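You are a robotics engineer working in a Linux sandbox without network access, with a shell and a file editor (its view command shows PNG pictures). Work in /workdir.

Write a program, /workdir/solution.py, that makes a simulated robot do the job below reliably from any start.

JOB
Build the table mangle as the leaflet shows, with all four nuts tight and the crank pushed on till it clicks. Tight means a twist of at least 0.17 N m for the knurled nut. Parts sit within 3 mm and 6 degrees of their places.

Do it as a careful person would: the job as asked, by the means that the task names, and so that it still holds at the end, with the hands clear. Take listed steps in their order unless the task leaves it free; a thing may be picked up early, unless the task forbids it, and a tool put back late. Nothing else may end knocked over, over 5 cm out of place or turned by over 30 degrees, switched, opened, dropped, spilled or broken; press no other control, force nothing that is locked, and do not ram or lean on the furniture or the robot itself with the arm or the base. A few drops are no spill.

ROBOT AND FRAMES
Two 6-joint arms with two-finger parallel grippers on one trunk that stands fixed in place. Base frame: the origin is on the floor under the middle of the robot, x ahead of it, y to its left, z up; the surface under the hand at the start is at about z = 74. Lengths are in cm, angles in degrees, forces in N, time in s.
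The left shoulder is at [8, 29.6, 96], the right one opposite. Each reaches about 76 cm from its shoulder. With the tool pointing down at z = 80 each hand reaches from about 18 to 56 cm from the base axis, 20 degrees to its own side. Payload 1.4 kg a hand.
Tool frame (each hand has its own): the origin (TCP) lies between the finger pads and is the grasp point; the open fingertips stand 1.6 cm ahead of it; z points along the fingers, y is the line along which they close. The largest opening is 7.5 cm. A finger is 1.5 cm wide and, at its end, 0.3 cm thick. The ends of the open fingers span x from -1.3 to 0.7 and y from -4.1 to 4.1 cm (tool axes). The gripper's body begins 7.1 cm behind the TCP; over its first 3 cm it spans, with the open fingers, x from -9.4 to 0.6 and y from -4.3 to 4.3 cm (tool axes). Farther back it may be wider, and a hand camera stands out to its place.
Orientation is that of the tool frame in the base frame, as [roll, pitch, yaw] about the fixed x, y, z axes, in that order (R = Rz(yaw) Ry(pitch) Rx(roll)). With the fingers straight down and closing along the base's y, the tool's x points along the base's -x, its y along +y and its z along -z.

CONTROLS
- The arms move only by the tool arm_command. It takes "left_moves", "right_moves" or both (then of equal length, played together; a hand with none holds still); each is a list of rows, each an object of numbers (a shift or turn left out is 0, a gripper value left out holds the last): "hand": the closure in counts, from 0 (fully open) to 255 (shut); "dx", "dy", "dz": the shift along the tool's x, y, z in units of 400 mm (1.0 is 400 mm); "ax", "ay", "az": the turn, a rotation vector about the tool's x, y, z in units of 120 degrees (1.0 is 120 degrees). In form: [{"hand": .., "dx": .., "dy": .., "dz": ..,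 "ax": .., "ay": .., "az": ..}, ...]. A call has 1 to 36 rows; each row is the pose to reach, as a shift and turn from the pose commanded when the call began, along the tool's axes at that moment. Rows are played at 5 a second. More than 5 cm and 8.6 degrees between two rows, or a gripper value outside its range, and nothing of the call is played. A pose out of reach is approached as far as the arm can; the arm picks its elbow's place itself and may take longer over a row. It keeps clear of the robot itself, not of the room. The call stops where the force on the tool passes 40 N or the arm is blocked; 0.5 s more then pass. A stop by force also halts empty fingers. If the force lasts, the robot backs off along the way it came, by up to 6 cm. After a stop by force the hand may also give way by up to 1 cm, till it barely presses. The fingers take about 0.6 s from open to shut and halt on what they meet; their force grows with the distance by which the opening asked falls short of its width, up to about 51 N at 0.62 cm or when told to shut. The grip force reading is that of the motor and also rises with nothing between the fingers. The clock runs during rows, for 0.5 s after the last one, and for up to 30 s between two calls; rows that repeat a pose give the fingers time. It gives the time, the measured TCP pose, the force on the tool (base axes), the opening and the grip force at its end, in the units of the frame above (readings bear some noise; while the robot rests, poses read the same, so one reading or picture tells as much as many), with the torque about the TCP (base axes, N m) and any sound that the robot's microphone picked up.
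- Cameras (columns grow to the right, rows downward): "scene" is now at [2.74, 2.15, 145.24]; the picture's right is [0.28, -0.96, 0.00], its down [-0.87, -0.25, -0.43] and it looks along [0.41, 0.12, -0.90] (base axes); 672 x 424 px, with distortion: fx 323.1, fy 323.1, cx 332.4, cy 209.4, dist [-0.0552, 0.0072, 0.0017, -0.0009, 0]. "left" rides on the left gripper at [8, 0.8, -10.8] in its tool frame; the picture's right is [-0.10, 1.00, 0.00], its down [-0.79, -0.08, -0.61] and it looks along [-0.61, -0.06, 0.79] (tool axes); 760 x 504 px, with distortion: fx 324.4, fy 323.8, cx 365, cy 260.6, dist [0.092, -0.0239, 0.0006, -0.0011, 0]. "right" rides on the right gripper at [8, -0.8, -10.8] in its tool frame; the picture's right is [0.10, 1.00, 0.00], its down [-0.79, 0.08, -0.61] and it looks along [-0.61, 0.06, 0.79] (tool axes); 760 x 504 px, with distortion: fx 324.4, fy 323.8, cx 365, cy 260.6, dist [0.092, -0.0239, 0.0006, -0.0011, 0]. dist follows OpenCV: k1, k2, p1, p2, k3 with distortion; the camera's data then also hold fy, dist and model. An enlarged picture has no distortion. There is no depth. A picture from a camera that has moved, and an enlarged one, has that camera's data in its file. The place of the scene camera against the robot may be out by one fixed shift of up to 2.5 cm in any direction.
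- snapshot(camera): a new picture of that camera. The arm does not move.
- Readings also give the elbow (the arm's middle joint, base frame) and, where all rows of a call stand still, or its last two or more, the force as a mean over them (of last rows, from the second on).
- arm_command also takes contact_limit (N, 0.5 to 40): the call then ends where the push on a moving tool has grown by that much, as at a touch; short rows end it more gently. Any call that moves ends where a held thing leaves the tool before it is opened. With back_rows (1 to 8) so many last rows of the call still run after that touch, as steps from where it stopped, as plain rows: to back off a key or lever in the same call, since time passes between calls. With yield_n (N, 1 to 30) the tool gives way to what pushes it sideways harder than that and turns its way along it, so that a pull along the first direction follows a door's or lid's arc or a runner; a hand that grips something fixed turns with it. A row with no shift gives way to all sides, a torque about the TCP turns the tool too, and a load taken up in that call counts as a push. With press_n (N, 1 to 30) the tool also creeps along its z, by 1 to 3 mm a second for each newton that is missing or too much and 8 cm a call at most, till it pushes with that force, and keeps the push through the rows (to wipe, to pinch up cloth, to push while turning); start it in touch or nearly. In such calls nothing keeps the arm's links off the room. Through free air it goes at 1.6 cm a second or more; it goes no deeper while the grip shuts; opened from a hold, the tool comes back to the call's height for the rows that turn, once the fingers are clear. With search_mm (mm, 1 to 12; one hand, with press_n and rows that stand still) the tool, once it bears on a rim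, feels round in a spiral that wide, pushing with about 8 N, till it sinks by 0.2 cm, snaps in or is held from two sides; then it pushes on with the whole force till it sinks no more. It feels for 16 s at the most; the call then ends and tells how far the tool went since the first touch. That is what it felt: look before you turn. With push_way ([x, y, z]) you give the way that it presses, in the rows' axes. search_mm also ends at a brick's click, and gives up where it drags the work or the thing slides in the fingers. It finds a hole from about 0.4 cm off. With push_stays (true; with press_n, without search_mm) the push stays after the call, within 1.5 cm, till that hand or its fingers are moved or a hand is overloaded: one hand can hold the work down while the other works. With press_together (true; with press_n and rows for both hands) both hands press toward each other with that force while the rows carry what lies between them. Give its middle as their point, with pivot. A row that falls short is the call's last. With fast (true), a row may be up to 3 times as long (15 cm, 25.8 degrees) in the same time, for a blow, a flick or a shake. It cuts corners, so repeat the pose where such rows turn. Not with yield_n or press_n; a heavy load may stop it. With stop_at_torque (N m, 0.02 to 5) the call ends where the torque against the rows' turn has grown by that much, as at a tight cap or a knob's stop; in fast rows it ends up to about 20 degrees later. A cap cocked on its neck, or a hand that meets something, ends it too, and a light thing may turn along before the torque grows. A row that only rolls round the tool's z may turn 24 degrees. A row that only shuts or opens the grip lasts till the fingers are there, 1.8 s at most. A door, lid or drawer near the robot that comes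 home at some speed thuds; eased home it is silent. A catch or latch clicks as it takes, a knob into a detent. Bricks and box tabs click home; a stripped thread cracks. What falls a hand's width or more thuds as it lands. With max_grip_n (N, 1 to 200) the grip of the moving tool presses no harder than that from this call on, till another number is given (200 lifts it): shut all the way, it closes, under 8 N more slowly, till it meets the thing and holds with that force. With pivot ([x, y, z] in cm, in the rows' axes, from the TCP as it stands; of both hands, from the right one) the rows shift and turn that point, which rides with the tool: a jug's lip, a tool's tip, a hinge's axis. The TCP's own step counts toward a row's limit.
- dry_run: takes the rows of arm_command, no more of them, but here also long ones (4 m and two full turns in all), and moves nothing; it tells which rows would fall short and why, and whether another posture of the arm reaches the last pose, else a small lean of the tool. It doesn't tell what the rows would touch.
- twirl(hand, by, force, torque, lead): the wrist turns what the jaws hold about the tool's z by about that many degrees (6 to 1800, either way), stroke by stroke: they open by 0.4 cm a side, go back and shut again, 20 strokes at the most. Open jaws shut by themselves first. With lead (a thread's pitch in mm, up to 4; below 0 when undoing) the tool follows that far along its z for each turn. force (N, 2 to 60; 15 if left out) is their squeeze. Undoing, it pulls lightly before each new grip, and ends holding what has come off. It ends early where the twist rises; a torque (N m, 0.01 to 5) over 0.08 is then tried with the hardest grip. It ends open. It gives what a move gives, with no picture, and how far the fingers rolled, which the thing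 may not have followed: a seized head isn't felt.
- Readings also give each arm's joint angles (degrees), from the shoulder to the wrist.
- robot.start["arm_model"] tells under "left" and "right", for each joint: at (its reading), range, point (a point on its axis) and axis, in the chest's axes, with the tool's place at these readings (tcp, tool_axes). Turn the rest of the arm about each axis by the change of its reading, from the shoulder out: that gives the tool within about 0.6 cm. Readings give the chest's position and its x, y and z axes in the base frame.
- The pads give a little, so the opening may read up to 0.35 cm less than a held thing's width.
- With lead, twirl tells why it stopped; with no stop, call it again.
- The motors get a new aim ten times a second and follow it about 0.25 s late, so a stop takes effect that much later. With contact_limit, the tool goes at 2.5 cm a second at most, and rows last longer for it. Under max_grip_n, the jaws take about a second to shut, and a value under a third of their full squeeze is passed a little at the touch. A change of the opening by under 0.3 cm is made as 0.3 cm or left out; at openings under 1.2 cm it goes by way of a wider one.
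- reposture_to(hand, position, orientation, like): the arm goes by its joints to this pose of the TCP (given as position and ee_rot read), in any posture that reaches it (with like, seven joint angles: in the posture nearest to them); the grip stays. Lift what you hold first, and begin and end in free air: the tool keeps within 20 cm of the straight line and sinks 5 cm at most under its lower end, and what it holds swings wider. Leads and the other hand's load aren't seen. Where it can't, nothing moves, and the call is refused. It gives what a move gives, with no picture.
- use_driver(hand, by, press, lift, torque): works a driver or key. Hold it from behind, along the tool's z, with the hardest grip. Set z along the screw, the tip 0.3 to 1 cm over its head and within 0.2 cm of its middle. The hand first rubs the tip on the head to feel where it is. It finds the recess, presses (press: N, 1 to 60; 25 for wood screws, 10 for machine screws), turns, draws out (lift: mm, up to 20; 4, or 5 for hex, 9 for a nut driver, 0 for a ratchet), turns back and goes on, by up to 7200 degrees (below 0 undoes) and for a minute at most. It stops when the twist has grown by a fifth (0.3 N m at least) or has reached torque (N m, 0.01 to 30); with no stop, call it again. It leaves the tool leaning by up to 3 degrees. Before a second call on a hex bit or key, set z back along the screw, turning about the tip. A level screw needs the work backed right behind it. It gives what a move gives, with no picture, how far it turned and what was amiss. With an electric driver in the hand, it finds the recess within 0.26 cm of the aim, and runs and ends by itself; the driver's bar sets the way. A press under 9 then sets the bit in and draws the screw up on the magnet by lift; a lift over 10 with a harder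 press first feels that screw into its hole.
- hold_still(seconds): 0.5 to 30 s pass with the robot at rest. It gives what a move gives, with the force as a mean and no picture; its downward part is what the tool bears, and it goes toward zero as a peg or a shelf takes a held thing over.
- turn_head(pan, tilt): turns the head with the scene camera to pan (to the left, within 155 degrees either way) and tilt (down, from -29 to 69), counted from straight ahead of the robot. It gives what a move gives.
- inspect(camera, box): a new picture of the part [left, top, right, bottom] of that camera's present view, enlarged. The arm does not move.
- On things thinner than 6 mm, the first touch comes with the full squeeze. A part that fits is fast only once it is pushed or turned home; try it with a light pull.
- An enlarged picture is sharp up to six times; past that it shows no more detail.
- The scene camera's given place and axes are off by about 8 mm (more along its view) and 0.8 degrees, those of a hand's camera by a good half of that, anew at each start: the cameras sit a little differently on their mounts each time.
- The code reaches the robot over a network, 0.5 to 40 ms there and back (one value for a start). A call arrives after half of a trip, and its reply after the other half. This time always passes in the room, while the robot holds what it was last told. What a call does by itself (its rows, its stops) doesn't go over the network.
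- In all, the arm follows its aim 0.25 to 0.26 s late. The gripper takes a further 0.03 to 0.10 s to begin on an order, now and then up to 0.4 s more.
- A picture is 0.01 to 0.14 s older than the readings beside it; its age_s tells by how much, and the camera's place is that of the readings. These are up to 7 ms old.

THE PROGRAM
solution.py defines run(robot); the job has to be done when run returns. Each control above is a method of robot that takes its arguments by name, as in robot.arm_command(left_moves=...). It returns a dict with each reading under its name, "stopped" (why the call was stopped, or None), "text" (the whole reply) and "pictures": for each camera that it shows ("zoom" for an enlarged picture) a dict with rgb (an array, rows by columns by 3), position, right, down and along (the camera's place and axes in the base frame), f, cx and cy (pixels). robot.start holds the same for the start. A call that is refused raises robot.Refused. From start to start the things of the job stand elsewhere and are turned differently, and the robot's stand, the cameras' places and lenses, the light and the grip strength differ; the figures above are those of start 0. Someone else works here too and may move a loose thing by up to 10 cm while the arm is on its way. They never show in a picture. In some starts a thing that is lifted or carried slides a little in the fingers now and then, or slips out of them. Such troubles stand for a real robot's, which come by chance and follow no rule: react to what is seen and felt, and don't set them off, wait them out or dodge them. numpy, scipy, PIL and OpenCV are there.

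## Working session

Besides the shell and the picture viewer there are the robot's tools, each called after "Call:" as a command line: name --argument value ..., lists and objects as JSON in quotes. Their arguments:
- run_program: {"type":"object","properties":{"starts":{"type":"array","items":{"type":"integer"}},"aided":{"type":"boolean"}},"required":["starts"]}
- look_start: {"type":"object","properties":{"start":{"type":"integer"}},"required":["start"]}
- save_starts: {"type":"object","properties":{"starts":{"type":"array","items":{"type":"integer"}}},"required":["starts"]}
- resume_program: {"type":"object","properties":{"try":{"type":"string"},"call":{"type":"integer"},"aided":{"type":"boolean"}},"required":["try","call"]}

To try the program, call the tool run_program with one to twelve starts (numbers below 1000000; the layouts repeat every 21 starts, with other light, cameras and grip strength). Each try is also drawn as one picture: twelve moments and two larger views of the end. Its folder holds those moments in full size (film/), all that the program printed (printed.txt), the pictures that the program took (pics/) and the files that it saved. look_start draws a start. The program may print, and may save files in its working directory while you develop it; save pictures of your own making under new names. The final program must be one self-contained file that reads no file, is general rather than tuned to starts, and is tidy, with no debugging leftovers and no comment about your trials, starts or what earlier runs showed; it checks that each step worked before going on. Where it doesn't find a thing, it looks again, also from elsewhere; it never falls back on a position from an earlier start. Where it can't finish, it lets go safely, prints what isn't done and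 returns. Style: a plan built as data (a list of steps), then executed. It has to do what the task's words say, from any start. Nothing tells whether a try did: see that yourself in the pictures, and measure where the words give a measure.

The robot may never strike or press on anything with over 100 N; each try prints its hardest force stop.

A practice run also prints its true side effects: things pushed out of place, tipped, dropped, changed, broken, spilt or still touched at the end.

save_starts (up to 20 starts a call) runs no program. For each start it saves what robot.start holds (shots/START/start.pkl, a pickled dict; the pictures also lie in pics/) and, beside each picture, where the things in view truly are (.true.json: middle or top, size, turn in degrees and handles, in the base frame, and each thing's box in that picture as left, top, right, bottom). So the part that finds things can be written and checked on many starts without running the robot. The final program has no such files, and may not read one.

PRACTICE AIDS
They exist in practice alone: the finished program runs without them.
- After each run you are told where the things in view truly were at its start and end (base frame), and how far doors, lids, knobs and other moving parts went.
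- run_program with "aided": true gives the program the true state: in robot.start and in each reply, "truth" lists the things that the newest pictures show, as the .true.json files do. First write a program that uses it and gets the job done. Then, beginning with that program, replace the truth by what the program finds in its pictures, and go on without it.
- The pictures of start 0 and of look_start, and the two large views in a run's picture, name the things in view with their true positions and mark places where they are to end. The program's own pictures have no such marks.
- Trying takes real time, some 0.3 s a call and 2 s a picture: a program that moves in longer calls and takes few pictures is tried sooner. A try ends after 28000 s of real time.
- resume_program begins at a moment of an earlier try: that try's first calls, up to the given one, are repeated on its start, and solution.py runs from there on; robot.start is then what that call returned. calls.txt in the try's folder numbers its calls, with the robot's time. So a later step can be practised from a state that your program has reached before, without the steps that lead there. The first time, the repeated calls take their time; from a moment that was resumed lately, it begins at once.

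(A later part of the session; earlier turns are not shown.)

```bash
cd /workdir; grep -E 'TROUBLE|FAILED|STEP|REPLY' runs/054_start79/log.txt | awk '{n=substr($1,2)+0; if ((n>600 && n<728) || n>1500) print}' | cut -c1-190; echo; grep -E 'TROUBLE|FAILED|STEP 1[12]|STEP 2[2-5]|REPLY' runs/054_start65/log.txt | cut -c1-190
```

```text
c646 STEP 10 fit spring
c653 REPLY arm_command {'contact_limit': 16.0} t: 1115.0 | right hand out of reach, approached as far as the arm can: row 1 (row 1: the arm would meet the robot's body; short by 0.4 cm and 0
c662 TROUBLE no grip is to be had on the spring
c671 TROUBLE the spring is no longer where it was
c1509 TROUBLE the knurled nut does not sit in its place
c1557 TROUBLE no knurled nut is to be seen
c1574 TROUBLE the knurled nut does not sit in its place
c1619 TROUBLE no knurled nut is to be seen
c1637 TROUBLE the knurled nut does not sit in its place
c1681 TROUBLE no knurled nut is to be seen
c1698 TROUBLE the knurled nut does not sit in its place
c1742 TROUBLE no knurled nut is to be seen
c1759 TROUBLE the knurled nut does not sit in its place
c1803 TROUBLE no knurled nut is to be seen
c1820 TROUBLE the knurled nut does not sit in its place
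c1859 TROUBLE no knurled nut is to be seen
c1876 TROUBLE the knurled nut does not sit in its place
c1876 FAILED 18 the knurled nut does not sit in its place
c1877 STEP 19 tighten knurled nut
c1919 TROUBLE no knurled nut is to be seen
c1944 TROUBLE the knurled nut does not sit in its place
c1987 TROUBLE no knurled nut is to be seen
c2011 TROUBLE the knurled nut does not sit in its place
c2051 TROUBLE no knurled nut is to be seen
c2075 TROUBLE the knurled nut does not sit in its place
c2121 TROUBLE no knurled nut is to be seen
c2145 TROUBLE the knurled nut does not sit in its place
c2188 TROUBLE no knurled nut is to be seen
c2213 TROUBLE the knurled nut does not sit in its place
c2259 TROUBLE no knurled nut is to be seen
c2284 TROUBLE the knurled nut does not sit in its place
c2327 TROUBLE no knurled nut is to be seen
c2352 TROUBLE the knurled nut does not sit in its place
c2352 FAILED 19 the knurled nut does not sit in its place
c2353 STEP 20 fit feed board
c2360 TROUBLE the feed board is no longer where it was
c2380 TROUBLE the feed board has been moved
c2389 TROUBLE the feed board is no longer where it was
c2407 TROUBLE the feed board has been moved
c2431 TROUBLE the feed board has been moved
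c2467 STEP 21 fit feed board
c2472 TROUBLE the feed board is no longer where it was
c2499 REPLY arm_command {'contact_limit': 16.0} t: 4120.9 | stopped in row 4 (left hand): the force on the tool changed by as much as was asked; the commanded pose now lies on the row's line
c2500 TROUBLE the fingers met something on their way round the feed board
c2532 STEP 22 fit crank
c2563 REPLY arm_command {'contact_limit': 16.0} t: 4224.9 | right hand out of reach, approached as far as the arm can: row 2 (row 2: the arm would meet the robot's body; short by 0.5 cm and 
c2564 REPLY arm_command {} t: 4225.6 | right hand out of reach, approached as far as the arm can: row 1 (row 1: the arm would meet the robot's body; short by 0.8 cm and 0.0 degrees)
c2564 TROUBLE the right arm was stopped: it would meet the robot itself
c2565 REPLY arm_command {} t: 4226.5 | right hand out of reach, approached as far as the arm can: row 1 (row 1: the arm would meet the robot's body; short by 1.0 cm and 0.0 degrees)
c2565 TROUBLE the right arm was stopped: it would meet the robot itself
c2570 REPLY arm_command {} t: 4233.1 | right hand out of reach, approached as far as the arm can: row 2 (row 2: the arm would meet the robot's body; short by 0.7 cm and 0.0 degrees)
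c2570 TROUBLE the right arm was stopped: it would meet the robot itself
c2619 STEP 23 click crank
c2638 REPLY arm_command {} t: 4319.7 | heard: snap
c2650 STEP 24 centre drive roller
c2673 TROUBLE no free way for the left arm
c2702 STEP 25 hang crank

c123 REPLY arm_command {} t: 259.8 | stopped in row 4 (left hand): the held thing left the tool; the commanded pose is now the measured one
c123 TROUBLE the left arm was stopped: stopped in row 4 (left hand): the held thing left the tool; the commanded pose is now the measured one
c140 REPLY arm_command {} t: 324.1 | stops so far: 1 | stopped in row 15 (left hand): the arm was blocked; the commanded pose is now the measured one
c156 REPLY arm_command {} t: 352.5 | stops so far: 2 | stopped in row 16 (left hand): the arm was blocked; the commanded pose is now the measured one
c171 REPLY arm_command {} t: 375.2 | stops so far: 3 | stopped in row 15 (left hand): the arm was blocked; the commanded pose is now the measured one
c203 REPLY arm_command {} t: 427.7 | stops so far: 4 | stopped in row 14 (left hand): the arm was blocked; the commanded pose is now the measured one
c218 REPLY arm_command {} t: 450.4 | stops so far: 5 | stopped in row 15 (left hand): the arm was blocked; the commanded pose is now the measured one
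c276 REPLY arm_command {} t: 566.8 | left hand out of reach, approached as far as the arm can: row 10 (row 10: the arm would meet the robot's body; short by 0.4 cm and 1.0 degrees) | stops s
c294 REPLY arm_command {} t: 602.5 | left hand out of reach, approached as far as the arm can: row 12 (row 12: the arm would meet the robot's body; short by 0.3 cm and 0.0 degrees) | heard: 
c351 TROUBLE no grip is to be had on the drip pan
c654 REPLY arm_command {} t: 1158.6 | stops so far: 6, the hardest at 40 N | stopped in row 10 (left hand): the force on the tool passed its limit at 40 N (the readings are from after the st
c670 REPLY arm_command {} t: 1182.2 | stops so far: 7, the hardest at 40 N | stopped in row 11 (left hand): the force on the tool passed its limit at 40 N (the readings are from after the st
c707 REPLY arm_command {} t: 1243.8 | stops so far: 8, the hardest at 40 N | stopped in row 11 (left hand): the arm was blocked; the commanded pose is now the measured one
c742 REPLY arm_command {} t: 1318.1 | stops so far: 9, the hardest at 44 N | stopped in row 13 (left hand): the force on the tool passed its limit at 44 N (the readings are from after the st
c758 REPLY arm_command {} t: 1342.9 | stops so far: 10, the hardest at 44 N | stopped in row 14 (left hand): the force on the tool passed its limit at 42 N (the readings are from after the s
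c808 REPLY arm_command {} t: 1424.0 | stops so far: 11, the hardest at 44 N | stopped in row 4 (left hand): the arm was blocked; the commanded pose is now the measured one
c823 REPLY arm_command {} t: 1448.4 | stops so far: 12, the hardest at 44 N | stopped in row 14 (left hand): the arm was blocked; the commanded pose is now the measured one
c895 REPLY arm_command {} t: 1546.6 | stops so far: 12, the hardest at 44 N | stopped in row 4 (left hand): the held thing left the tool; the commanded pose is now the measured one
c895 TROUBLE the left arm was stopped: stopped in row 4 (left hand): the held thing left the tool; the commanded pose is now the measured one
c942 TROUBLE the spring lies otherwise than it seemed
c973 TROUBLE the left arm does not get where it is sent
c1034 TROUBLE the spring lies otherwise than it seemed
c1040 TROUBLE the spring lies otherwise than it seemed
c1047 TROUBLE the spring lies otherwise than it seemed
c1096 STEP 11 fit top rail
c1128 TROUBLE the top rail is out of reach
c1175 TROUBLE no top rail is to be seen
c1187 TROUBLE the top rail does not sit in its place
c1232 TROUBLE no top rail is to be seen
c1244 TROUBLE the top rail does not sit in its place
c1290 TROUBLE no top rail is to be seen
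c1302 TROUBLE the top rail does not sit in its place
c1349 TROUBLE no top rail is to be seen
c1361 TROUBLE the top rail does not sit in its place
c1411 TROUBLE no top rail is to be seen
c1423 TROUBLE the top rail does not sit in its place
c1470 TROUBLE no top rail is to be seen
c1482 TROUBLE the top rail does not sit in its place
c1526 TROUBLE no top rail is to be seen
c1526 FAILED 11 no top rail is to be seen
c1527 STEP 12 fit knurled nut
c1658 REPLY arm_command {'max_grip_n': 25.0, 'stop_at_torque': 0.18} t: 3050.8 | stops so far: 12, the hardest at 44 N | stopped in row 6 (left hand): the torque grew by the amount asked; th
c1768 REPLY arm_command {'max_grip_n': 25.0, 'stop_at_torque': 0.18} t: 3303.3 | stops so far: 12, the hardest at 44 N | stopped in row 7 (left hand): the torque grew by the amount asked; th
c1819 REPLY arm_command {'contact_limit': 16.0} t: 3361.9 | stops so far: 12, the hardest at 44 N | stopped in row 5 (left hand): the force on the tool changed by as much as was asked; the c
c1878 REPLY arm_command {'max_grip_n': 25.0, 'stop_at_torque': 0.18} t: 3555.7 | stops so far: 12, the hardest at 44 N | stopped in row 8 (left hand): the torque grew by the amount asked; th
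c1919 REPLY arm_command {'contact_limit': 16.0} t: 3604.4 | stops so far: 12, the hardest at 44 N | stopped in row 5 (left hand): the force on the tool changed by as much as was asked; the c
c1971 REPLY arm_command {'max_grip_n': 25.0, 'stop_at_torque': 0.18} t: 3761.8 | stops so far: 12, the hardest at 44 N | stopped in row 11 (left hand): the torque grew by the amount asked; t
c1989 REPLY arm_command {'max_grip_n': 25.0, 'stop_at_torque': 0.18} t: 3807.7 | stops so far: 12, the hardest at 44 N | stopped in row 7 (left hand): the torque grew by the amount asked; th
c2113 STEP 22 fit crank
c2123 TROUBLE no grip is to be had on the crank
c2138 TROUBLE no grip is to be had on the crank
c2138 TROUBLE no grip is to be had on the crank
c2138 TROUBLE no grip is to be had on the crank
c2138 TROUBLE no grip is to be had on the crank
c2138 TROUBLE no grip is to be had on the crank
c2138 TROUBLE no grip is to be had on the crank
c2138 TROUBLE no grip is to be had on the crank
c2138 TROUBLE no grip is to be had on the crank
c2138 TROUBLE no grip is to be had on the crank
c2138 TROUBLE no grip is to be had on the crank
c2138 TROUBLE no grip is to be had on the crank
c2138 TROUBLE no grip is to be had on the crank
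c2138 TROUBLE no grip is to be had on the crank
c2138 FAILED 22 no grip is to be had on the crank
```

```bash
cd /workdir; cat dev/move.py | head -330
```

```text
from shop import *
from functools import lru_cache, reduce

# ---------------------------------------------------------------- moving things over the table

GYRATION, FRAME_FRICTION, RUN_UP, DETOUR, PRESS_DEPTH, PRESS_FORCE = 13., 21., 6., 45, 0.45, 6.
FINGERTIP = np.array([0.25, 0, 1.47])
STRIDES = 2 * np.exp(1j * np.radians(np.arange(0, 360, 15)))
LANE, BERTH = Shape([box(-16.5, 16.5, -10.5, 10.5, 0, 8)]), Shape([box(-9, 9, -6.2, 6.2, 0, 8)])
FOOTPRINT = np.vstack([line_of(a, b, 1.6)[1:] for loop in [rounded(14.95, 7.43, 2)[::3]] for a, b in zip(loop, np.roll(loop, 1, 0))] +
                      [[(x, y) for x in (-13.3, -11.7, 11.7, 13.3) for y in (-9.4, 9.4)]]) @ (1, 1j)
HOLDS = np.array([x + 1j * y for x in (CHEEK, -CHEEK) for y in (2.4, -2.4, BOARD_PEG, -BOARD_PEG)])
HOLD_OF_GRIP = np.abs((FRAME.grips[:, :2, 3] @ (1, 1j))[:, None] - HOLDS).argmin(1)
BIT_OF_GRIP = [np.sum(HOLD_OF_GRIP[:g] == hold) for g, hold in enumerate(HOLD_OF_GRIP)]
BACK_OF_HAND = np.array([[-7.5, 0, -9.5], [7.5, 0, -11.8], [-4.4, 0, -14], [-4.4, 0, -21]])
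CROSS = [(0, 0), (1, 0), (-1, 0), (0, 1), (0, -1)]
PLAYS = {RAIL: (0.06, 0.06, 0.04), BOARD: (0.06, 0.06, 0.04), DRIVE_ROLLER: (0.4, 0.06, 0.06), TOP_ROLLER: (0.4, 0.06, 0.06)}
MOVABLE = {RAIL: 1.5, PAN: 2.5, BOARD: 3., CRANK: 4., WOOD: 1., BRASS: 1., SPRING: 1., NUT: 1.}


def dragged(middle, facing, hold, step):
    """The frame after a short drag by one of its points. Places and directions on the table are complex numbers."""
    lever = facing * hold
    turn = np.exp(1j * (step * lever.conj()).imag / (GYRATION ** 2 + np.abs(lever) ** 2))
    return middle + step + lever * (1 - turn), facing * turn


def drag_force(lever, step):
    """The force that makes the frame follow such a drag, as a share of its friction."""
    spin_rate = (step * lever.conj()).imag / (GYRATION ** 2 + np.abs(lever) ** 2)
    slide = step - 1j * spin_rate * lever
    return slide / np.hypot(np.abs(slide), GYRATION * spin_rate)


def plane_points(spots):
    return np.stack([spots.real, spots.imag], -1)


def frame_pose(middle, facing):
    return on_table([middle.real, middle.imag, np.angle(facing, deg=True)])


def discomfort(middle, facing):
    """How badly a place of the frame suits the work of the left arm on it."""
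    out = middle - foot('left')[:2] @ (1, 1j)
    studs = np.abs(out[..., None] + facing[..., None] * HOLDS[[0, 1, 4, 5]])
    skew = np.abs((facing * out.conj()).real) / np.abs(out)
    return ((np.maximum(0, studs - 40) / 6) ** 2 + (np.maximum(0, 26 - studs) / 3) ** 2).sum(-1) + (np.maximum(0, np.abs(out) - 37) / 3) ** 2 + (skew / 0.45) ** 2


def suits_crank(middle, facing):
    """Whether the crank's end of the frame points where an arm can work on it, clear of the trunk."""
    angle = np.angle(facing / (middle - foot('left')[:2] @ (1, 1j)), deg=True)
    return (np.abs(angle + 86) < 39) & (facing.real < 0.35) & ((middle + 31 * facing).real > 23) | (np.abs(angle - 125) < 18)


@lru_cache(None)
def frame_grip_table(side):
    """For each hold, distance and heading of the frame, the grips that an arm can take, as bits."""
    distance, angle = np.meshgrid(np.arange(90.), np.radians(np.arange(0, 360, 5)), indexing='ij')
    F = np.tile(np.eye(4), distance.shape + (1, 1))
    F[..., :3, :3], F[..., 0, 3], F[..., 1:3, 3] = spin(2, angle), foot(side)[0] + distance, (foot(side)[1], TABLE)
    table = np.zeros((len(HOLDS),) + distance.shape, np.int64)
    for g, hold in enumerate(HOLD_OF_GRIP):
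        table[hold] |= (solve_joints(side, F @ FRAME.grips[g])[1] > 9) << BIT_OF_GRIP[g]
    return table


def frame_grips_at(middle, facing, hold):
    """The grips, as bits, that the arms can take on a hold of the frame."""
    bits = 0
    for side in SIDES:
        out = middle - foot(side)[:2] @ (1, 1j)
        angle = np.round(np.angle(facing / out, deg=True) / 5).astype(int) % 72
        bits = bits << 30 | frame_grip_table(side)[hold, np.minimum(89, np.round(np.abs(out)).astype(int)), angle]
    return bits


def roomy_grips(relief, middle, facing):
    """The grips, as bits, with which a hand keeps clear of a relief. The second axis of the places counts the holds."""
    bits = np.zeros(middle.shape, np.int64)
    for hold, bit, points in zip(HOLD_OF_GRIP, BIT_OF_GRIP, apply(FRAME.grips, BACK_OF_HAND)):
        spots = middle[:, hold, :, None] + facing[:, hold, :, None] * (points[:, :2] @ (1, 1j))
        bits[:, hold] |= (relief.under(plane_points(spots), 3.) < TABLE + points[:, 2] - 2.5).all(-1) << bit
    return bits << 30 | bits


def fingertip_poses(points, directions, rng):
    """Tool poses with the shut fingertips at some points and along some directions, rolled at random."""
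    z = unit(directions)
    x = unit(np.cross(z, rng.normal(size=z.shape)))
    T = np.tile(np.eye(4), (len(z), 1, 1))
    T[:, :3, :3] = np.stack([x, np.cross(z, x), z], -1)
    T[:, :3, 3] = points - T[:, :3, :3] @ FINGERTIP
    return T


class Drag:
    """A straight pull on a hold of the frame, with the places that the frame passes."""

    def __init__(self, middle, facing, hold, way, count):
        self.hold, self.way, self.step, self.places = hold, way, STRIDES[way], [(middle, facing)]
        for _ in range(count):
            self.places.append(dragged(*self.places[-1], HOLDS[hold], self.step))
        self.poses = np.array([frame_pose(*place) for place in self.places])


class Mover(Shop):
    """Drags the frame, and whatever else is out of reach, to where the hands can work."""

    friction = FRAME_FRICTION

    def side_view(self, *things):
        """Pictures (one or none) of the frame and some things from the scene camera, its pose fitted to the frame."""
        frame = self.frame
        view = self.scene_view(np.vstack([apply(t.T, t.shape.corners) for t in (frame, *things)]), 1.5, 0.)
        score, known = 0., self.frame_in_scene
        if np.less(gap(known, frame.T), (1.5, 3)).all():
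            score, T, _ = best_fit([view], frame.shape, [known], stiffness(0.5, 0.6), 0.1, self.cover(frame), fine=0.05)
        if score < 0.45:
            starts = [on_table(level(frame.T)) @ shift(a, b) for a in (-0.7, 0, 0.7) for b in (-0.7, 0, 0.7)]
            score, T, _ = best_fit([view], frame.shape, starts, stiffness(0.8, 1.), 0.3, self.cover(frame), 3, 0.05)
        trace('side', score, untwist(inv(frame.T) @ T) * UNITS)  #DEV
        if score < 0.3:
            return []
        self.frame_in_scene, view.T = T, frame.T @ inv(T) @ view.T
        return [view]

    def see_frame(self, views, spread, side=(), arm=None, without=None):
        """Brings the frame's pose up to date as a hand's camera sees it. Returns how well the pictures bear it out.

        The large parts on the frame count as well, and so do the arm's fingers and their load, which a side view shows."""
        frame, bundle, centre = self.frame, Bundle(), shift(*self.frame.shape.centre)
        hold = stiffness((spread, spread, 0.1 + spread / 3), (0.2 + spread, 0.2 + spread, 0.2 + 2 * spread), centre)
        anchor = shift(*frame.centre[:2], TABLE) @ turn_z(level(frame.T)[2]) if spread > 0.2 else frame.T
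        body = bundle.add(0, anchor, hold, frame.shape, self.cover(frame))
        bundle.places[body] = frame.T
        for thing in self.things:
            if thing.place is not None and thing.kind in PLAYS and thing is not without:
                bundle.add(body, thing.place, stiffness(PLAYS[thing.kind], 0.25), thing.shape, self.cover(thing))
        for view in views:
            bundle.carry(view, 0)
        for view in side:
            bundle.carry(view, bundle.add(body, np.eye(4), stiffness(0.15, 0.3, centre)))
        if arm:
            things = [(t.shape, t.T, 0.05) for t in self.things if t in self.assembly or t is arm.held]
            fingers_body = bundle.add(0, views[0].tool, stiffness(0.08, 0.3), hand(arm.opening)[0], things, side)
            if arm.held:
                slide = 0.06 if arm.held.kind is SPRING else 0.25
                held = bundle.add(fingers_body, between_pads(arm.in_hand, arm.grip), self.hold_of(arm, slide, 20 * slide), arm.held.shape, self.cover(arm.held))
                bundle.places[held] = arm.in_hand
        bundle.watch(160)
        first, sights, fits = bundle.places, bundle.sights, []
        for reach in (spread, 3 * spread):
            bundle.sights = sights
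            for start in [anchor @ shift(a * reach, b * reach) for a, b in CROSS] if reach > 0.2 else [frame.T]:
                bundle.arrange(first[:body] + [start] + first[body + 1:])
                bundle.fit(np.geomspace(max(0.2, 1.5 * reach), 0.12, 3))
                fits.append((bundle.merit(0.04), bundle.places))
            bundle.arrange(max(fits, key=lambda f: f[0])[1])
            bundle.watch(500)
            bundle.fit((0.1, 0.07))
            T, of_frame = bundle.pose(body), [body in (k, tie[0]) for k, tie in enumerate(bundle.ties)]
            score = bundle.share(0.04, [s for s in bundle.sights if of_frame[s[0]] == (s[2] in views)])
            if score > 0.45:
                break
        trace('frame', score, untwist(inv(frame.T) @ T) * UNITS, 'merits', np.array([f[0] for f in fits]), view=views[0], items=[(s[1], bundle.pose(s[0])) for s in bundle.sights if s[2] is views[0]])  #DEV
        for view in side: trace('sided', view=view, items=[(s[1], bundle.pose(s[0])) for s in bundle.sights if s[2] is view])  #DEV
        if score > 0.25:
            self.set_frame(T)
            if arm and arm.held:
                arm.held.T = bundle.pose(held)
                arm.in_hand = inv(views[0].tool) @ arm.held.T
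        return score

    def chart(self, things, margin):
        """For each cell of the table, as bits, which of some things lie within a margin; the last bit is for all else."""
        cells = np.stack(np.meshgrid(*map(np.arange, CELLS), indexing='ij'), -1) * CELL + CORNER
        fixed = [(t.shape, t.T) for t in self.things if t not in things + self.assembly]
        chart = ((Relief(fixed).under(cells, margin) > TABLE + 0.1) | (inset(self.outline, cells) < margin - 1)) << len(things)
        for bit, thing in enumerate(things):
            heights = np.zeros(CELLS, np.float32)
            stamp(heights, thing.shape, thing.T)
            chart |= (cv2.dilate(heights, disc(margin / CELL)) > 0) << bit
        return chart

    def frame_ways(self, banned, fixed, thrift):
        """The best series of drags for the frame, and the things that lie in its way.

        Some first drags are banned, some things are fixed, and a gain of less than thrift is not worth a drag."""
        things = [t for t in self.of_kind(*MOVABLE) if t not in fixed + self.assembly]
        prices, hard, soft = [MOVABLE[t.kind] for t in things], self.chart(things, 0.3), self.chart(things, 1.4)
        rollers = [t for t in self.of_kind(*ROLLERS) if t.place is None]
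        berths = Relief([(BERTH, on_table(level(t.T))) for t in rollers]).heights > TABLE + 1
        tall = Relief([(t.shape, t.T) for t in self.of_kind(LEAFLET)])

        def met(chart, middle, facing):
            return reduce(np.bitwise_or, (chart[cell_of(plane_points(middle + facing * point))] for point in FOOTPRINT))

        def price(bits):
            return sum(p * (bits >> bit & 1) for bit, p in enumerate(prices))

        def drawback(middle, facing):
            if not rollers:
                return discomfort(middle, facing) + 20 * ~suits_crank(middle, facing)
            return discomfort(middle, facing) + 6 * met(berths, middle, facing) + 5 * ~(suits_crank(middle, facing) | suits_crank(middle, -facing))

        middle, facing = (self.frame.T[:2, [3, 0]].T @ (1, 1j))[:, None]
        hold = np.arange(len(HOLDS))[:, None]
        best, close = (drawback(middle, facing)[0] - thrift, [], 0), met(soft, middle, facing) & ~(1 << len(things))
        costs, struck, ways = np.zeros(1), np.zeros(1, int), [[]]
        for depth in range(6):
            m, f, cost, bits = (a[:, None, None] + np.zeros((len(HOLDS), len(STRIDES)), a.dtype) for a in (middle, facing, costs, struck))
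            grips, layers = frame_grips_at(m, f, hold) & roomy_grips(tall, m, f), []
            cost += np.where(np.abs(HOLDS.imag) > 5, 0.5, 0.6 if rollers else np.inf)[:, None]
            for k in banned * (depth == 0):
                cost[0][k] = np.inf
            for _ in range(11):
                m, f = dragged(m, f, HOLDS[hold], STRIDES)
                grips = grips & frame_grips_at(m, f, hold) & roomy_grips(tall, m, f)
                effort = 0.15 * np.maximum(0, -(STRIDES / (f * HOLDS[hold].real)).real * CHEEK / 2)
                effort += np.maximum(0, np.abs(drag_force(f * HOLDS[hold], STRIDES)) - 0.8) * (0.3 if rollers else 1.5)
                live = np.nonzero((grips > 0) & np.isfinite(cost))
                touched, near = met(hard, m[live], f[live]), met(soft, m[live], f[live])
                bits, cost, before = bits.copy(), np.full(cost.shape, np.inf), cost[live]
                bits[live] |= touched | near & ~close
                cost[live] = np.where(touched >> len(things), np.inf, before + 0.04 + effort[live] + 0.6 * (near >> len(things)) + 0.2 * (near & close > 0))
                layers.append((m, f, cost, bits))
            m, f, cost, bits = map(np.array, zip(*layers))
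            live = np.nonzero(np.isfinite(cost))
            m, f, cost, bits = m[live], f[live], cost[live], bits[live]
            total = cost + price(bits) + drawback(m, f)
            cells = np.c_[m.real / 3, m.imag / 3, np.angle(f) * 6].round()[np.argsort(total)]
            chosen = np.argsort(total)[np.sort(np.unique(cells, axis=0, return_index=True)[1])[:300]]
            if not len(chosen):
                break
            ways = [ways[b] + [(middle[b], facing[b], h, d, n + 1)] for n, b, h, d in np.transpose(live)[chosen]]
            middle, facing, costs, struck = m[chosen], f[chosen], cost[chosen], bits[chosen]
            best = min(best, (total[chosen[0]], ways[0], struck[0]), key=lambda b: b[0])
        trace('ways', best[0], len(best[1]))  #DEV
        return [Drag(*drag) for drag in best[1]], [t for bit, t in enumerate(things) if best[2] >> bit & 1]

    def grip_for(self, drag):
        """The arm and the number of the grip that suit a drag best, or None."""
        options, around, loaded, whole = [], self.relief(*self.assembly), self.relief(self.frame), self.relief()
        for arm in self.arms:
            for g in np.nonzero(HOLD_OF_GRIP == drag.hold)[0]:
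                tools, opening = drag.poses @ FRAME.grips[g], FRAME.widths[g] + FRAME.spare
                q, room = arm.joints(np.concatenate([tools[[0, -1]] @ shift(z=-RUN_UP), tools]))
                if room.min() > 3 and not arm.shuns(tools[0]) and arm.free(q[0], whole, opening, shy=False):
                    if arm.free(q, around, opening, 0.4, shy=False).all() and arm.free(q[2], loaded, opening, shy=False):
                        options.append((FRAME.costs[g] + 0.3 * max(0, 15 - room.min()), arm, g))
        return min(options, key=lambda o: o[0])[1:] if options else None

    def drag_frame(self, drag, arm, g):
        """Grips the frame and pulls it along. Returns whether it has followed."""
        frame, grip, width = self.frame, FRAME.grips[g], FRAME.widths[g]
        arm.shunned.append(frame.T @ grip)
        self.go(arm, frame.T @ grip @ shift(z=-RUN_UP), width + FRAME.spare)
        self.follow_frame(arm, 0.8)
        arm.reach(frame.T @ grip @ shift(z=-3))
        self.follow_frame(arm, 0.2)
        arrived = arm.feel(frame.T @ grip)
        if arrived:
            arm.close()
        trace('frame grip', arm.side, g, arm['width'], untwist(inv(frame.T @ grip) @ arm.T) * UNITS, np.array(arm['wrist_force']))  #DEV
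        if arrived and abs(arm['width'] + 0.1 - width) < 0.5:
            arm.shunned.pop()
            start, held, lift = frame.T @ inv(drag.poses[0]), inv(frame.T) @ arm.T, 3.
            for middle, facing in drag.places + drag.places[-1:]:
                T, force = start @ frame_pose(middle, facing), self.friction * drag_force(facing * HOLDS[drag.hold], drag.step)
                stopped = arm.push(T @ held, np.array([force.real, force.imag, lift]))
                lift = np.clip(lift + 0.4 * (arm['wrist_force'][2] + 2), 0, 10)
                trace('drag', force.real, force.imag, np.array(arm['wrist_force']), np.array(arm['torque']), arm['width'], (arm.T - T @ held)[:3, 3], rvec(arm.T @ inv(T @ held)) * 57.3, *frame_truth(self, T))  #DEV
                lag = ((T @ held - arm.T)[:2, 3] @ (1, 1j) / drag.step).real * abs(drag.step)
                self.friction = np.clip(self.friction + 1.5 * lag, 14, 33)
                if stopped or gap(arm.T, T @ held)[0] > 3 or arm['width'] < width - 0.7:
                    break
            for _ in range(2):
                arm.push(arm.T, 0 * UP)
            self.set_frame(on_table(level(arm.T @ inv(held))))
        else:
            arm.commanded = arm.measured
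        arm.open(width + FRAME.spare)
        arm.withdraw(arm.aim @ shift(z=-RUN_UP))
        arm.settle()
        self.follow_frame(arm, 1.5)
        trace('dragged', level(frame.T) - level(drag.poses[-1]), *frame_truth(self, frame.T))  #DEV
        return gap(frame.T @ grip, drag.poses[-1] @ grip)[0] < 0.6 * gap(*drag.poses[[0, -1]] @ grip)[0]

    def follow_frame(self, arm, spread):
        if self.see_frame([arm.look()], spread) < 0.3:
            raise Astray('the frame is not where it was')
        self.set_frame(on_table(level(self.frame.T)) if spread > 1 else self.frame.T)

    def detours(self, thing):
        """For the shifts of a thing on a grid of centimetres, the length of the way on to where it lies free and handy."""
        slides = table_grid(1., (-DETOUR, -DETOUR), (DETOUR + 1, DETOUR + 1)) - (0, 0, TABLE)
        moved = slides[:, :, None] + apply(thing.T, thing.kind.skin[::1 + len(thing.kind.skin) // 100])
        passable, roomy = ((self.relief(thing, trunk=trunk).under(moved, margin) < moved[..., 2] + 0.3).all(-1)
                           for trunk, margin in ((False, 0.4), (True, 2.5)))
        distance = np.min([np.linalg.norm((slides + thing.centre - foot(side))[..., :2], axis=-1) for side in SIDES], 0)
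        lengths = np.where(roomy & (inset(self.outline, moved).min(-1) > 2), 6 * np.maximum(0, np.abs(distance - 37) - 5), 300.)
        for _ in range(2 * DETOUR):
            lengths = np.where(passable, np.minimum(lengths, cv2.erode(lengths, disc(1)) + 1), 300.)
        return lengths

    def nudge_ways(self, thing):
        """Free straight slides of a thing, those first after which it is best to be gripped."""
        around, points, ways = self.relief(thing), apply(thing.T, thing.kind.skin), []
        detours, others = self.detours(thing), self.relief(thing, trunk=False)
        for direction in section(circle(1, n=24), 2, 0):
            for length in range(1, 15):
                moved = points + length * direction
                if (others.under(moved, min(0.7, 0.1 * length)) > moved[:, 2] + 0.3).any() or inset(self.outline, moved).min() < min(0, length - 6):
                    break
                if length in (4, 8, 14):
                    cost = self.taking_cost(thing, shift(*length * direction) @ thing.T, around)
                    detour = detours[tuple(np.round(DETOUR + length * direction[:2]).astype(int))]
                    ways.append((cost + min(detour, 20) / 4 if np.isfinite(cost) else 14 + detour / 4, length * direction))
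        return [way for _, way in sorted(ways, key=lambda w: w[0])]

    def hook_for(self, thing, slide, n=40000):
        """The cost, the arm and the tool's pose with which the shut fingertips best slide a thing some way.

        They get behind it, or else they press on it."""
        u, options, direction = self.rng.uniform, [], unit(slide)
        alone, around = Relief([(thing.shape, thing.T)], False), self.relief(thing)
        across, rim, ends = np.cross(UP, direction), apply(thing.T, thing.kind.skin), hand(0)[1][hand(0)[1][:, 2] > -3]
```

```bash
cd /workdir; cat dev/move.py | tail -n +331; sed -n 236,310p dev/job.py
```

```text
        def overlap(points):
            return (alone.under(points, 0.1) - points[..., 2]).clip(0)

        tips = rim[self.rng.integers(len(rim), size=n)] - direction * u(0, 4.5, (n, 1))
        tips[:, 2] = around.under(tips, 0.6) + u(0.35, 1.4, n)
        for arm in self.arms:
            lean = np.radians(u(0, 68, n))
            swing = np.radians(heading(thing.centre - foot(arm.side))) + u(-1, 1, n) * np.interp(lean, (0.4, 0.9), (np.pi, 0.4))
            T = fingertip_poses(tips, np.c_[np.sin(lean) * np.cos(swing), np.sin(lean) * np.sin(swing), -np.cos(lean)], self.rng)
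            T = T[arm.joints(T)[1] > 2][:3000]
            depth = overlap(apply(T, ends)).max(1, initial=0)
            T[:, 2, 3] += (depth - PRESS_DEPTH).clip(0)
            q, room = arm.joints(np.array([raised(T, 0.3 + PRESS_DEPTH), raised(T, 3), *(shift(*slide * share) @ T for share in (0, 0.5, 1.2))]))
            ok = np.nonzero(room.min(0) > 1.8)[0]
            ok = ok[arm.free(q[0, ok], self.relief(), 0, 0.1, shy=False)]
            ok = ok[arm.free(q[2:, ok], around, 0, 0.1, shy=False).all(0)]
            T, pressing, points = T[ok], depth[ok] > 0, apply(T[ok], ends)
            stray = np.where(pressing, 0.35, 0.6)[:, None, None]
            bites = np.array([overlap(points + (5 * stray - 1) * direction + side * stray * across) for side in (-1, 1)])
            offset = np.abs(((points - rim.mean(0)) @ across * bites).sum((0, 2))) / (bites.sum((0, 2)) + 1e-9)
            cost = (5 * offset / thing.shape.radius + 0.5 / (bites.max(2).min(0) + 1e-9) + 2 * (1 + T[:, 2, 2]) + pressing +
                    0.1 * np.maximum(0, 10 - room[:, ok].min(0)) + 2 * arm.shuns(T))
            options += [(c, arm, U, p) for c, U, p in zip(cost, T, pressing) if c < 9]
        return min(options, key=lambda o: o[0], default=(np.inf, None, None, False))

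    def nudge(self, thing):
        """Slides a thing that cannot be gripped to a better place with the shut fingertips."""
        options = []
        for rank, slide in enumerate(self.nudge_ways(thing)):
            cost, arm, T, pressing = self.hook_for(thing, slide)
            options += [(cost + 0.2 * rank, arm, T, pressing, slide)] if arm else []
            if len(options) == 5:
                break
        if not options:
            return self.make_room(thing)
        cost, arm, T, pressing, slide = min(options, key=lambda o: o[0])
        trace('nudge', thing.kind.name, cost, arm.side, slide, T[:3, 3] - thing.centre, T[:3, 2], pressing)  #DEV
        hook = inv(thing.T) @ T
        arm.shunned.append(T)
        self.go(arm, raised(T, 3), 0.)
        self.confirm(arm, thing)
        T = pose(T, apply(thing.T, hook[:3, 3]))
        T = next(U for U in (shift(*unit(slide) * k) @ T for k in np.arange(0, 3, 0.1)) if arm.joints(raised(U, 2))[1] > 1)
        arm.sag = np.zeros(6)
        arm.reach(raised(T, 1.5))
        if arm.feel(T) and not pressing:
            arm.feel(shift(*slide * 1.15) @ raised(T, 0.1 - min(0.7, apply(T, FINGERTIP)[2] - self.ground(T[:3, 3])[2] - 0.35)), limit=25.)
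        elif pressing:
            any(arm.push(shift(*slide * share) @ T, -PRESS_FORCE * UP) for share in np.linspace(0, 1.15, 4))
        trace('nudged', (arm.T - T)[:3, 3], np.array(arm['wrist_force']))  #DEV
        thing.T, arm.commanded = shift(*(arm.T - T)[:2, 3] * 0.85) @ thing.T, arm.measured
        arm.withdraw(raised(arm.T, 5))
        self.lose(thing, arm)

    def make_room(self, thing):
        """Sets aside a loose thing that keeps the hands from another. If there is none, the other is looked for afresh."""
        gaps = {t: t.shape.distance(apply(inv(t.T) @ thing.T, thing.kind.skin)).min()
                for t in self.of_kind(*MOVABLE) if t is not thing and t.place is None}
        for other in sorted(gaps, key=gaps.get):
            if gaps[other] < 2.5 or gaps[other] < 15 and np.isfinite(self.taking_cost(thing, thing.T, self.relief(thing, other))):
                if np.isfinite(self.taking_cost(other, other.T, self.relief(other))):
                    return self.clear_away(other, [(BERTH, on_table(level(thing.T)) @ turn) for turn in (STRAIGHT, ACROSS)])
        self.ghosts.append(thing)
        self.lose(thing)
        raise NoGrip(f'the {thing.kind.name} is out of reach')

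    def taking_cost(self, thing, T, relief):
        """What the best grip on a thing would cost if it lay at some pose."""
        station = Station(thing.kind, T, self.arms, relief)
        for k in range(len(self.arms)):
            station.check(k)
        return station.taking().min()

    def fetch(self, things, goals):
        """Like bring, but a thing that no hand can take is nudged."""
        for thing in self.of_kind(*MOVABLE):
            thing.T = raised(thing.T, max(0, TABLE - apply(thing.T, thing.shape.corners)[:, 2].min()))
        try:
            return self.bring(things, goals)
        except NoGrip:
            stuck = [t for t in things if t in self.things and not np.isfinite(self.taking_cost(t, t.T, self.relief(t)))]
            if stuck:
                self.nudge(stuck[self.rng.integers(len(stuck))])
            raise

    def clear_away(self, thing, keep_off):
        """Sets a thing down somewhere off some shapes."""
        relief = self.relief(thing)
        stops = [Station(thing.kind, T, self.arms, relief, cost=c) for c, T in self.free_poses(thing, keep_off)]
        if not stops:
            raise NoGrip(f'there is no room to set the {thing.kind.name} aside')
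        arm, _, T = self.fetch([thing], stops)
        self.put(arm, T)

    def place_frame(self):
        """Clears the way and drags the frame till it stands where the arms can work on it."""
        banned, fixed, count, thrift = [], [], len(self.things), 0.3
        for _ in range(40):
            if len(self.things) < count:
                self.take_stock(PARTS)
            count = len(self.things)
            drags, things = self.frame_ways(banned, fixed, thrift)
            trace('way', [(int(d.hold), int(np.angle(d.step, deg=True)), 2 * len(d.poses) - 2) for d in drags], [t.kind.name for t in things])  #DEV
            if not drags:
                return
            drag, choice = drags[0], self.grip_for(drags[0])
            if things:
                thing = min(things, key=lambda t: t.shape.radius)
                try:
                    self.clear_away(thing, [(LANE, T) for drag in drags for T in drag.poses[::-2]])
                except NoGrip:
                    fixed.append(thing)
            elif choice and self.drag_frame(drag, *choice):
                banned, thrift = [], thrift + 0.15
            else:
                thrift += 0.5 * bool(choice)
                banned.append((drag.hold, drag.way if sum(hold == drag.hold for hold, _ in banned) < 2 else slice(None)))
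            trace('pan', score, flat[0], untwist(inv(self.frame.T @ step.home(inv(self.frame.T) @ T)) @ T) * UNITS)  #DEV
            score, T = flat[:2] if flat[0] > score - 0.04 else (score, T)
        trace('fitted', thing.kind.name, score, untwist(inv(self.frame.T @ step.home(inv(self.frame.T) @ T)) @ T) * UNITS, view=views[-1], items=[(thing.shape, T)])  #DEV
        return score, inv(self.frame.T) @ T

    def assign(self, thing, place):
        thing.place, thing.T = place, self.frame.T @ place

    def verify(self, arm, thing, step):
        """Checks that a part sits in its place, and presses it down if it has stuck on its way there.

        Otherwise the part counts as loose again, and Trouble is raised."""
        misfits = []
        for attempt in range(3):
            arm = arm if arm and not attempt and thing.kind is not PAN else self.look_at(thing)
            score, place = self.see_fitted(arm, thing, step)
            trace('verify', score, step.misfit(place))  #DEV
            misfits += [step.misfit(place)] * bool(score > 0.4)
            if score > 0.4 and np.less([misfits[-1], np.median(misfits, 0)], step.leeway).all():
                self.assign(thing, place if thing.kind is CRANK else step.home(place))
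                return
            if attempt == 1 and score > 0.4 and thing.kind in PRESSED:
                self.assign(thing, place)
                top = np.r_[apply(place, thing.shape.centre)[:2], apply(place, thing.shape.corners)[:, 2].max()]
                with suppress(NoGrip):
                    self.poke(top, -step.way, 7.)
                    misfits.clear()
        thing.place, thing.T = None, self.frame.T @ place
        if score < 0.4:
            self.lose(thing, arm)
        raise Trouble(f'the {thing.kind.name} does not sit in its place')

    def poke_for(self, spot, way, relief, n=12000):
        """The cost, the arm and the tool's pose that suit best to press on a spot with the shut fingertips.

        The spot, the way of the push and the pose are given in the frame's coordinates."""
        F, options = self.frame.T, []
        pointing = unit(way + 0.7 * self.rng.normal(size=(n, 3)))
        poses = fingertip_poses(np.array(spot), pointing[pointing @ way > 0], self.rng)
        for arm in self.arms:
            T = poses[arm.joints(F @ poses)[1] > 6][:500]
            q, room = arm.joints(np.array([F @ shift(*-way * length) @ T for length in np.linspace(0.8, POKE_RUN_UP, 3)]))
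            ok = (room.min(0) > 4) & arm.free(q, relief, 0, 0.3, shy=False).all(0)
            give = np.abs(arm.strain(F @ T[ok], F[:3, :3] @ way * 25)).max(-1, initial=0)
            cost = give / 5 + 0.2 * np.maximum(0, 6 + give - room[:, ok].min(0)) + 2 * (1 - T[ok, :3, 2] @ way)
            options += [(c, arm, U) for c, U in zip(cost, T[ok])]
        return min(options, key=lambda o: o[0], default=(np.inf, None, None))

    def poke(self, spot, way, most, depth=2.):
        """Presses on a spot of the assembly harder and harder, till something clicks or the fingertips have gone some depth."""
        cost, arm, T = self.poke_for(spot, way, self.relief())
        if arm is None:
            raise NoGrip('no hand gets to where it has to press')
        trace('poke', arm.side, cost, T[:3, 2], T[:3, 0], depth)  #DEV
        self.go(arm, self.frame.T @ shift(*-way * POKE_RUN_UP) @ T, 0.)
        self.see_frame([arm.look()], 0.5)
        arm.reach(self.frame.T @ shift(*-way) @ T)
        direction, clicked, force, gone = self.frame.T[:3, :3] @ way, arm.clicked, 0., -1.
        arm.feel(self.frame.T @ T)
        for _ in range(30):
            off = (inv(self.frame.T) @ arm.T - T)[:3, 3]
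            trace('poked', force, -direction @ arm['wrist_force'], off, gap(self.frame.T @ T, arm.T)[1], arm.clicked)  #DEV
            force, gone = force + 2.5 * (off @ way < gone + 0.1), off @ way
            if arm.clicked != clicked or force > most or gone > depth - 0.05 or np.linalg.norm(np.cross(off, way)) > 1.2:
                break
            if arm.push(self.frame.T @ shift(*way * min(gone + 0.25, depth)) @ T, force * direction):
                break
        arm.push(arm.T, 0 * UP)
        arm.move(self.frame.T @ shift(*-way * POKE_RUN_UP) @ T, 1.)
        arm.settle()

    def adjust(self, measure, leeway, most):
        """Pokes at the assembly till a measure, which gives the spot, the way and the distance to go, is within some leeway."""
        extra, last = 0., None
        for _ in range(5):
```

```bash
cd /workdir; W=170 ./L 054_start65 100 352 ' (sided|room|rest|side|rock|stroke|lower|ERR|align|small|REPLY) ' | head -70; echo ...;  W=170 ./L 054_start65 1096 1135 ' (sided|room|rest|side|rock|stroke|lower|ERR|align|small) ' | head -40
```

```text
c110 missing #18
c111 STATE map t=231 real=396 cpu=103 MB=389
c111 STEP 0 set_up frame
c111 ways 8.25 4
c111 way [(6, -120, 14), (2, 180, 14), (0, 165, 10), (4, -30, 4)] ['top rail', 'feed board']
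c111 ways 9.34 2
c111 way [(7, 165, 18), (7, 150, 2)] ['top rail']
c111 legs top rail 1 9.02 left leans 39.77 40 [31.98 36.50 75.96] [58.00 -13.00 74.00]
c115 refine top rail .74 [-.10 -.15 .13] .70 #19
c116 ends 180 .79
c116 confirm top rail .63 1.00
c119 refine top rail .70 [.05 -.04 .02] .57 #20
c121 gripped top rail 1.58 49.70 [.09 .04 -.02 -.07 -.21 .02]
c123 TROUBLE the left arm was stopped: stopped in row 4 (left hand): the held thing left the tool; the commanded pose is now the measured one
c123 ways 6.75 4
c123 way [(6, -120, 14), (2, 180, 14), (0, 165, 10), (4, -30, 4)] ['feed board']
c123 ways 7.84 2
c123 way [(7, 165, 18), (7, 150, 2)] []
c127 frame .68 [-.27 -.28 .46 .19 .02 -.28] merits [27.50 15.33 27.47 24.65 26.84] #21
c130 frame .68 [-.03 .25 0 .12 .03 .12] merits [26.46] #22
c132 frame grip left 31 1.58 [.02 .05 -.03 -.31 -.08 -.14] [-2.20 1.50 .70]
c133 drag -18.25 -2.23 [14.70 1.10 -1.70] [-.22 0 -.06] 1.58 [-.36 -.07 -.08] [-.18 .75 .35]
c135 drag -18.22 -2.07 [24.60 -1.30 1.60] [-.21 .93 .85] 1.69 [.65 -.29 -.24] [-.91 -2.08 .49]
c136 drag -19.52 -1.97 [25.50 -1.50 -.20] [-.12 .84 .48] 1.67 [.92 -.35 -.22] [-.94 -1.97 -.77]
c137 drag -21.19 -1.82 [27.50 -1.20 -3.50] [.06 .84 .27] 1.67 [1.10 -.42 -.20] [-.84 -1.62 -1.55]
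c138 drag -23.12 -1.61 [28.30 -1.30 -3.60] [.04 .62 -.03] 1.66 [1.10 -.46 -.21] [-1.10 -1.32 -2.36]
c139 drag -25.07 -1.31 [30.30 -4.80 .40] [.01 .92 0] 1.66 [1.14 -.50 -.30] [-1.38 -.73 -2.59]
c140 drag -27.06 -.94 [2.70 -.80 3.00] [-.12 .44 .28] 1.66 [2.77 -1.09 -.12] [-1.28 -2.21 -2.93]
c146 frame .75 [-.06 -.10 .12 .34 .03 .60] merits [29.84 14.85 16.34 23.81 24.18] #23
c146 dragged [8.07 -1.92 4.44]
c146 ways 7.23 2
c146 way [(5, 180, 6), (5, 135, 6)] []
c150 frame .65 [.02 .11 -.08 -.25 .12 .20] merits [25.04 24.99 15.98 24.99 24.81] #24
c153 frame .66 [.01 -.02 .02 -.14 -.03 -.16] merits [26.72] #25
c155 frame grip left 19 2.00 [.02 -.03 .08 -.49 -.41 -.21] [-2.50 0 2.40]
c156 drag -32.85 .56 [.50 -.60 3.70] [-.20 -.26 -.22] 2.00 [-.05 .02 -.02] [.83 -.37 -.24]
c162 frame .59 [.20 -.30 -.06 -.37 .13 .19] merits [23.40 18.20 8.37 22.27 23.57] #26
c162 dragged [6.06 -.24 -.51]
c162 ways 7.31 2
c162 way [(5, 165, 8), (7, 135, 4)] []
c165 frame .63 [.04 .02 -.08 -.37 .05 -.10] merits [25.29 21.84 15.75 25.52 25.44] #27
c168 frame .66 [-.14 .16 .06 -.06 -.03 .22] merits [26.48] #28
c170 frame grip left 19 2.00 [-.12 -.03 .01 .29 -.33 -.28] [3.00 -3.70 1.30]
c171 drag -32.19 4.96 [1.80 -2.80 6.50] [-.11 .22 .27] 2.00 [-.02 .02 -.05] [.03 .12 .15]
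c177 frame .61 [.25 -.18 -.07 -.41 .11 -.21] merits [24.93 24.49 7.83 24.60 24.92] #29
c177 dragged [7.78 -1.30 3.50]
c177 ways 7.39 2
c177 way [(7, -75, 2), (5, 150, 12)] []
c180 frame .54 [-.04 .06 -.09 -.37 .17 -.13] merits [21.77 21.70 21.66 21.90 21.92] #30
c183 frame .57 [-.02 .22 .03 -.12 -.10 .25] merits [21.80] #31
c185 frame grip left 14 1.58 [.01 -.04 .09 -.12 .02 -.08] [1.70 -.50 2.00]
c186 drag 5.11 -21.42 [-4.50 14.40 .80] [.34 -.16 -.10] 1.58 [.24 -.57 -.03] [-1.25 -.43 -.39]
c187 drag 3.11 -21.44 [-6.40 15.70 0] [-.44 -.58 -.22] 1.58 [-.02 -.68 -.08] [-1.97 -.02 -.29]
c188 drag 3.02 -20.78 [-4.10 13.70 .40] [-.26 -.31 -.13] 1.60 [-.01 -.68 -.05] [-1.85 .10 .04]
c194 frame .55 [-.08 -.03 -.11 -.18 .26 -.13] merits [22.06 14.97 17.59 22.07 22.31] #32
c194 dragged [-.29 -.03 .20]
c194 ways 7.04 2
c194 way [(5, 150, 10), (7, 135, 2)] []
c197 frame .66 [-.06 .22 -.12 -.26 .32 .13] merits [25.68 23.03 16.48 25.61 25.62] #33
c200 frame .66 [.10 -.04 .03 -.11 -.15 -.14] merits [26.54] #34
c202 frame grip left 19 2.00 [-.06 -.05 -.05 .16 -.33 -.37] [1.40 -1.10 .60]
c203 drag -27.54 7.65 [3.20 -2.90 5.20] [-.19 .21 .17] 2.00 [-.04 .05 -.05] [.21 .02 -.02]
c209 frame .59 [.19 -.27 -.13 -.32 .38 -.07] merits [24.65 23.90 7.35 24.52 24.67] #35
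c209 dragged [8.74 -2.75 10.24]
c209 ways 7.41 2
c209 way [(5, 165, 6), (5, 135, 6)] []
c212 frame .66 [.07 .07 -.12 -.34 .29 -.23] merits [24.87 24.80 14.48 24.85 24.79] #36
c215 frame .66 [.03 .19 .06 -.07 -.20 .26] merits [26.24] #37
c217 frame grip left 19 2.00 [.02 -.03 -.10 -.21 .22 -.19] [-2.10 -.90 .70]
c218 drag -29.22 3.43 [1.80 -1.50 5.30] [-.17 .13 .12] 2.00 [-.05 .02 -.03] [.07 -.15 -.05]
...
c1096 STATE 10 t=1927 real=2510 cpu=552 MB=685
c1096 STEP 11 fit top rail
c1110 small
c1110 missing top rail #314
c1114 small
c1114 missing top rail #315
c1118 small
c1118 missing top rail #316
c1125 small
c1125 missing top rail #317
c1128 small
c1128 missing #318
c1128 TROUBLE the top rail is out of reach
```

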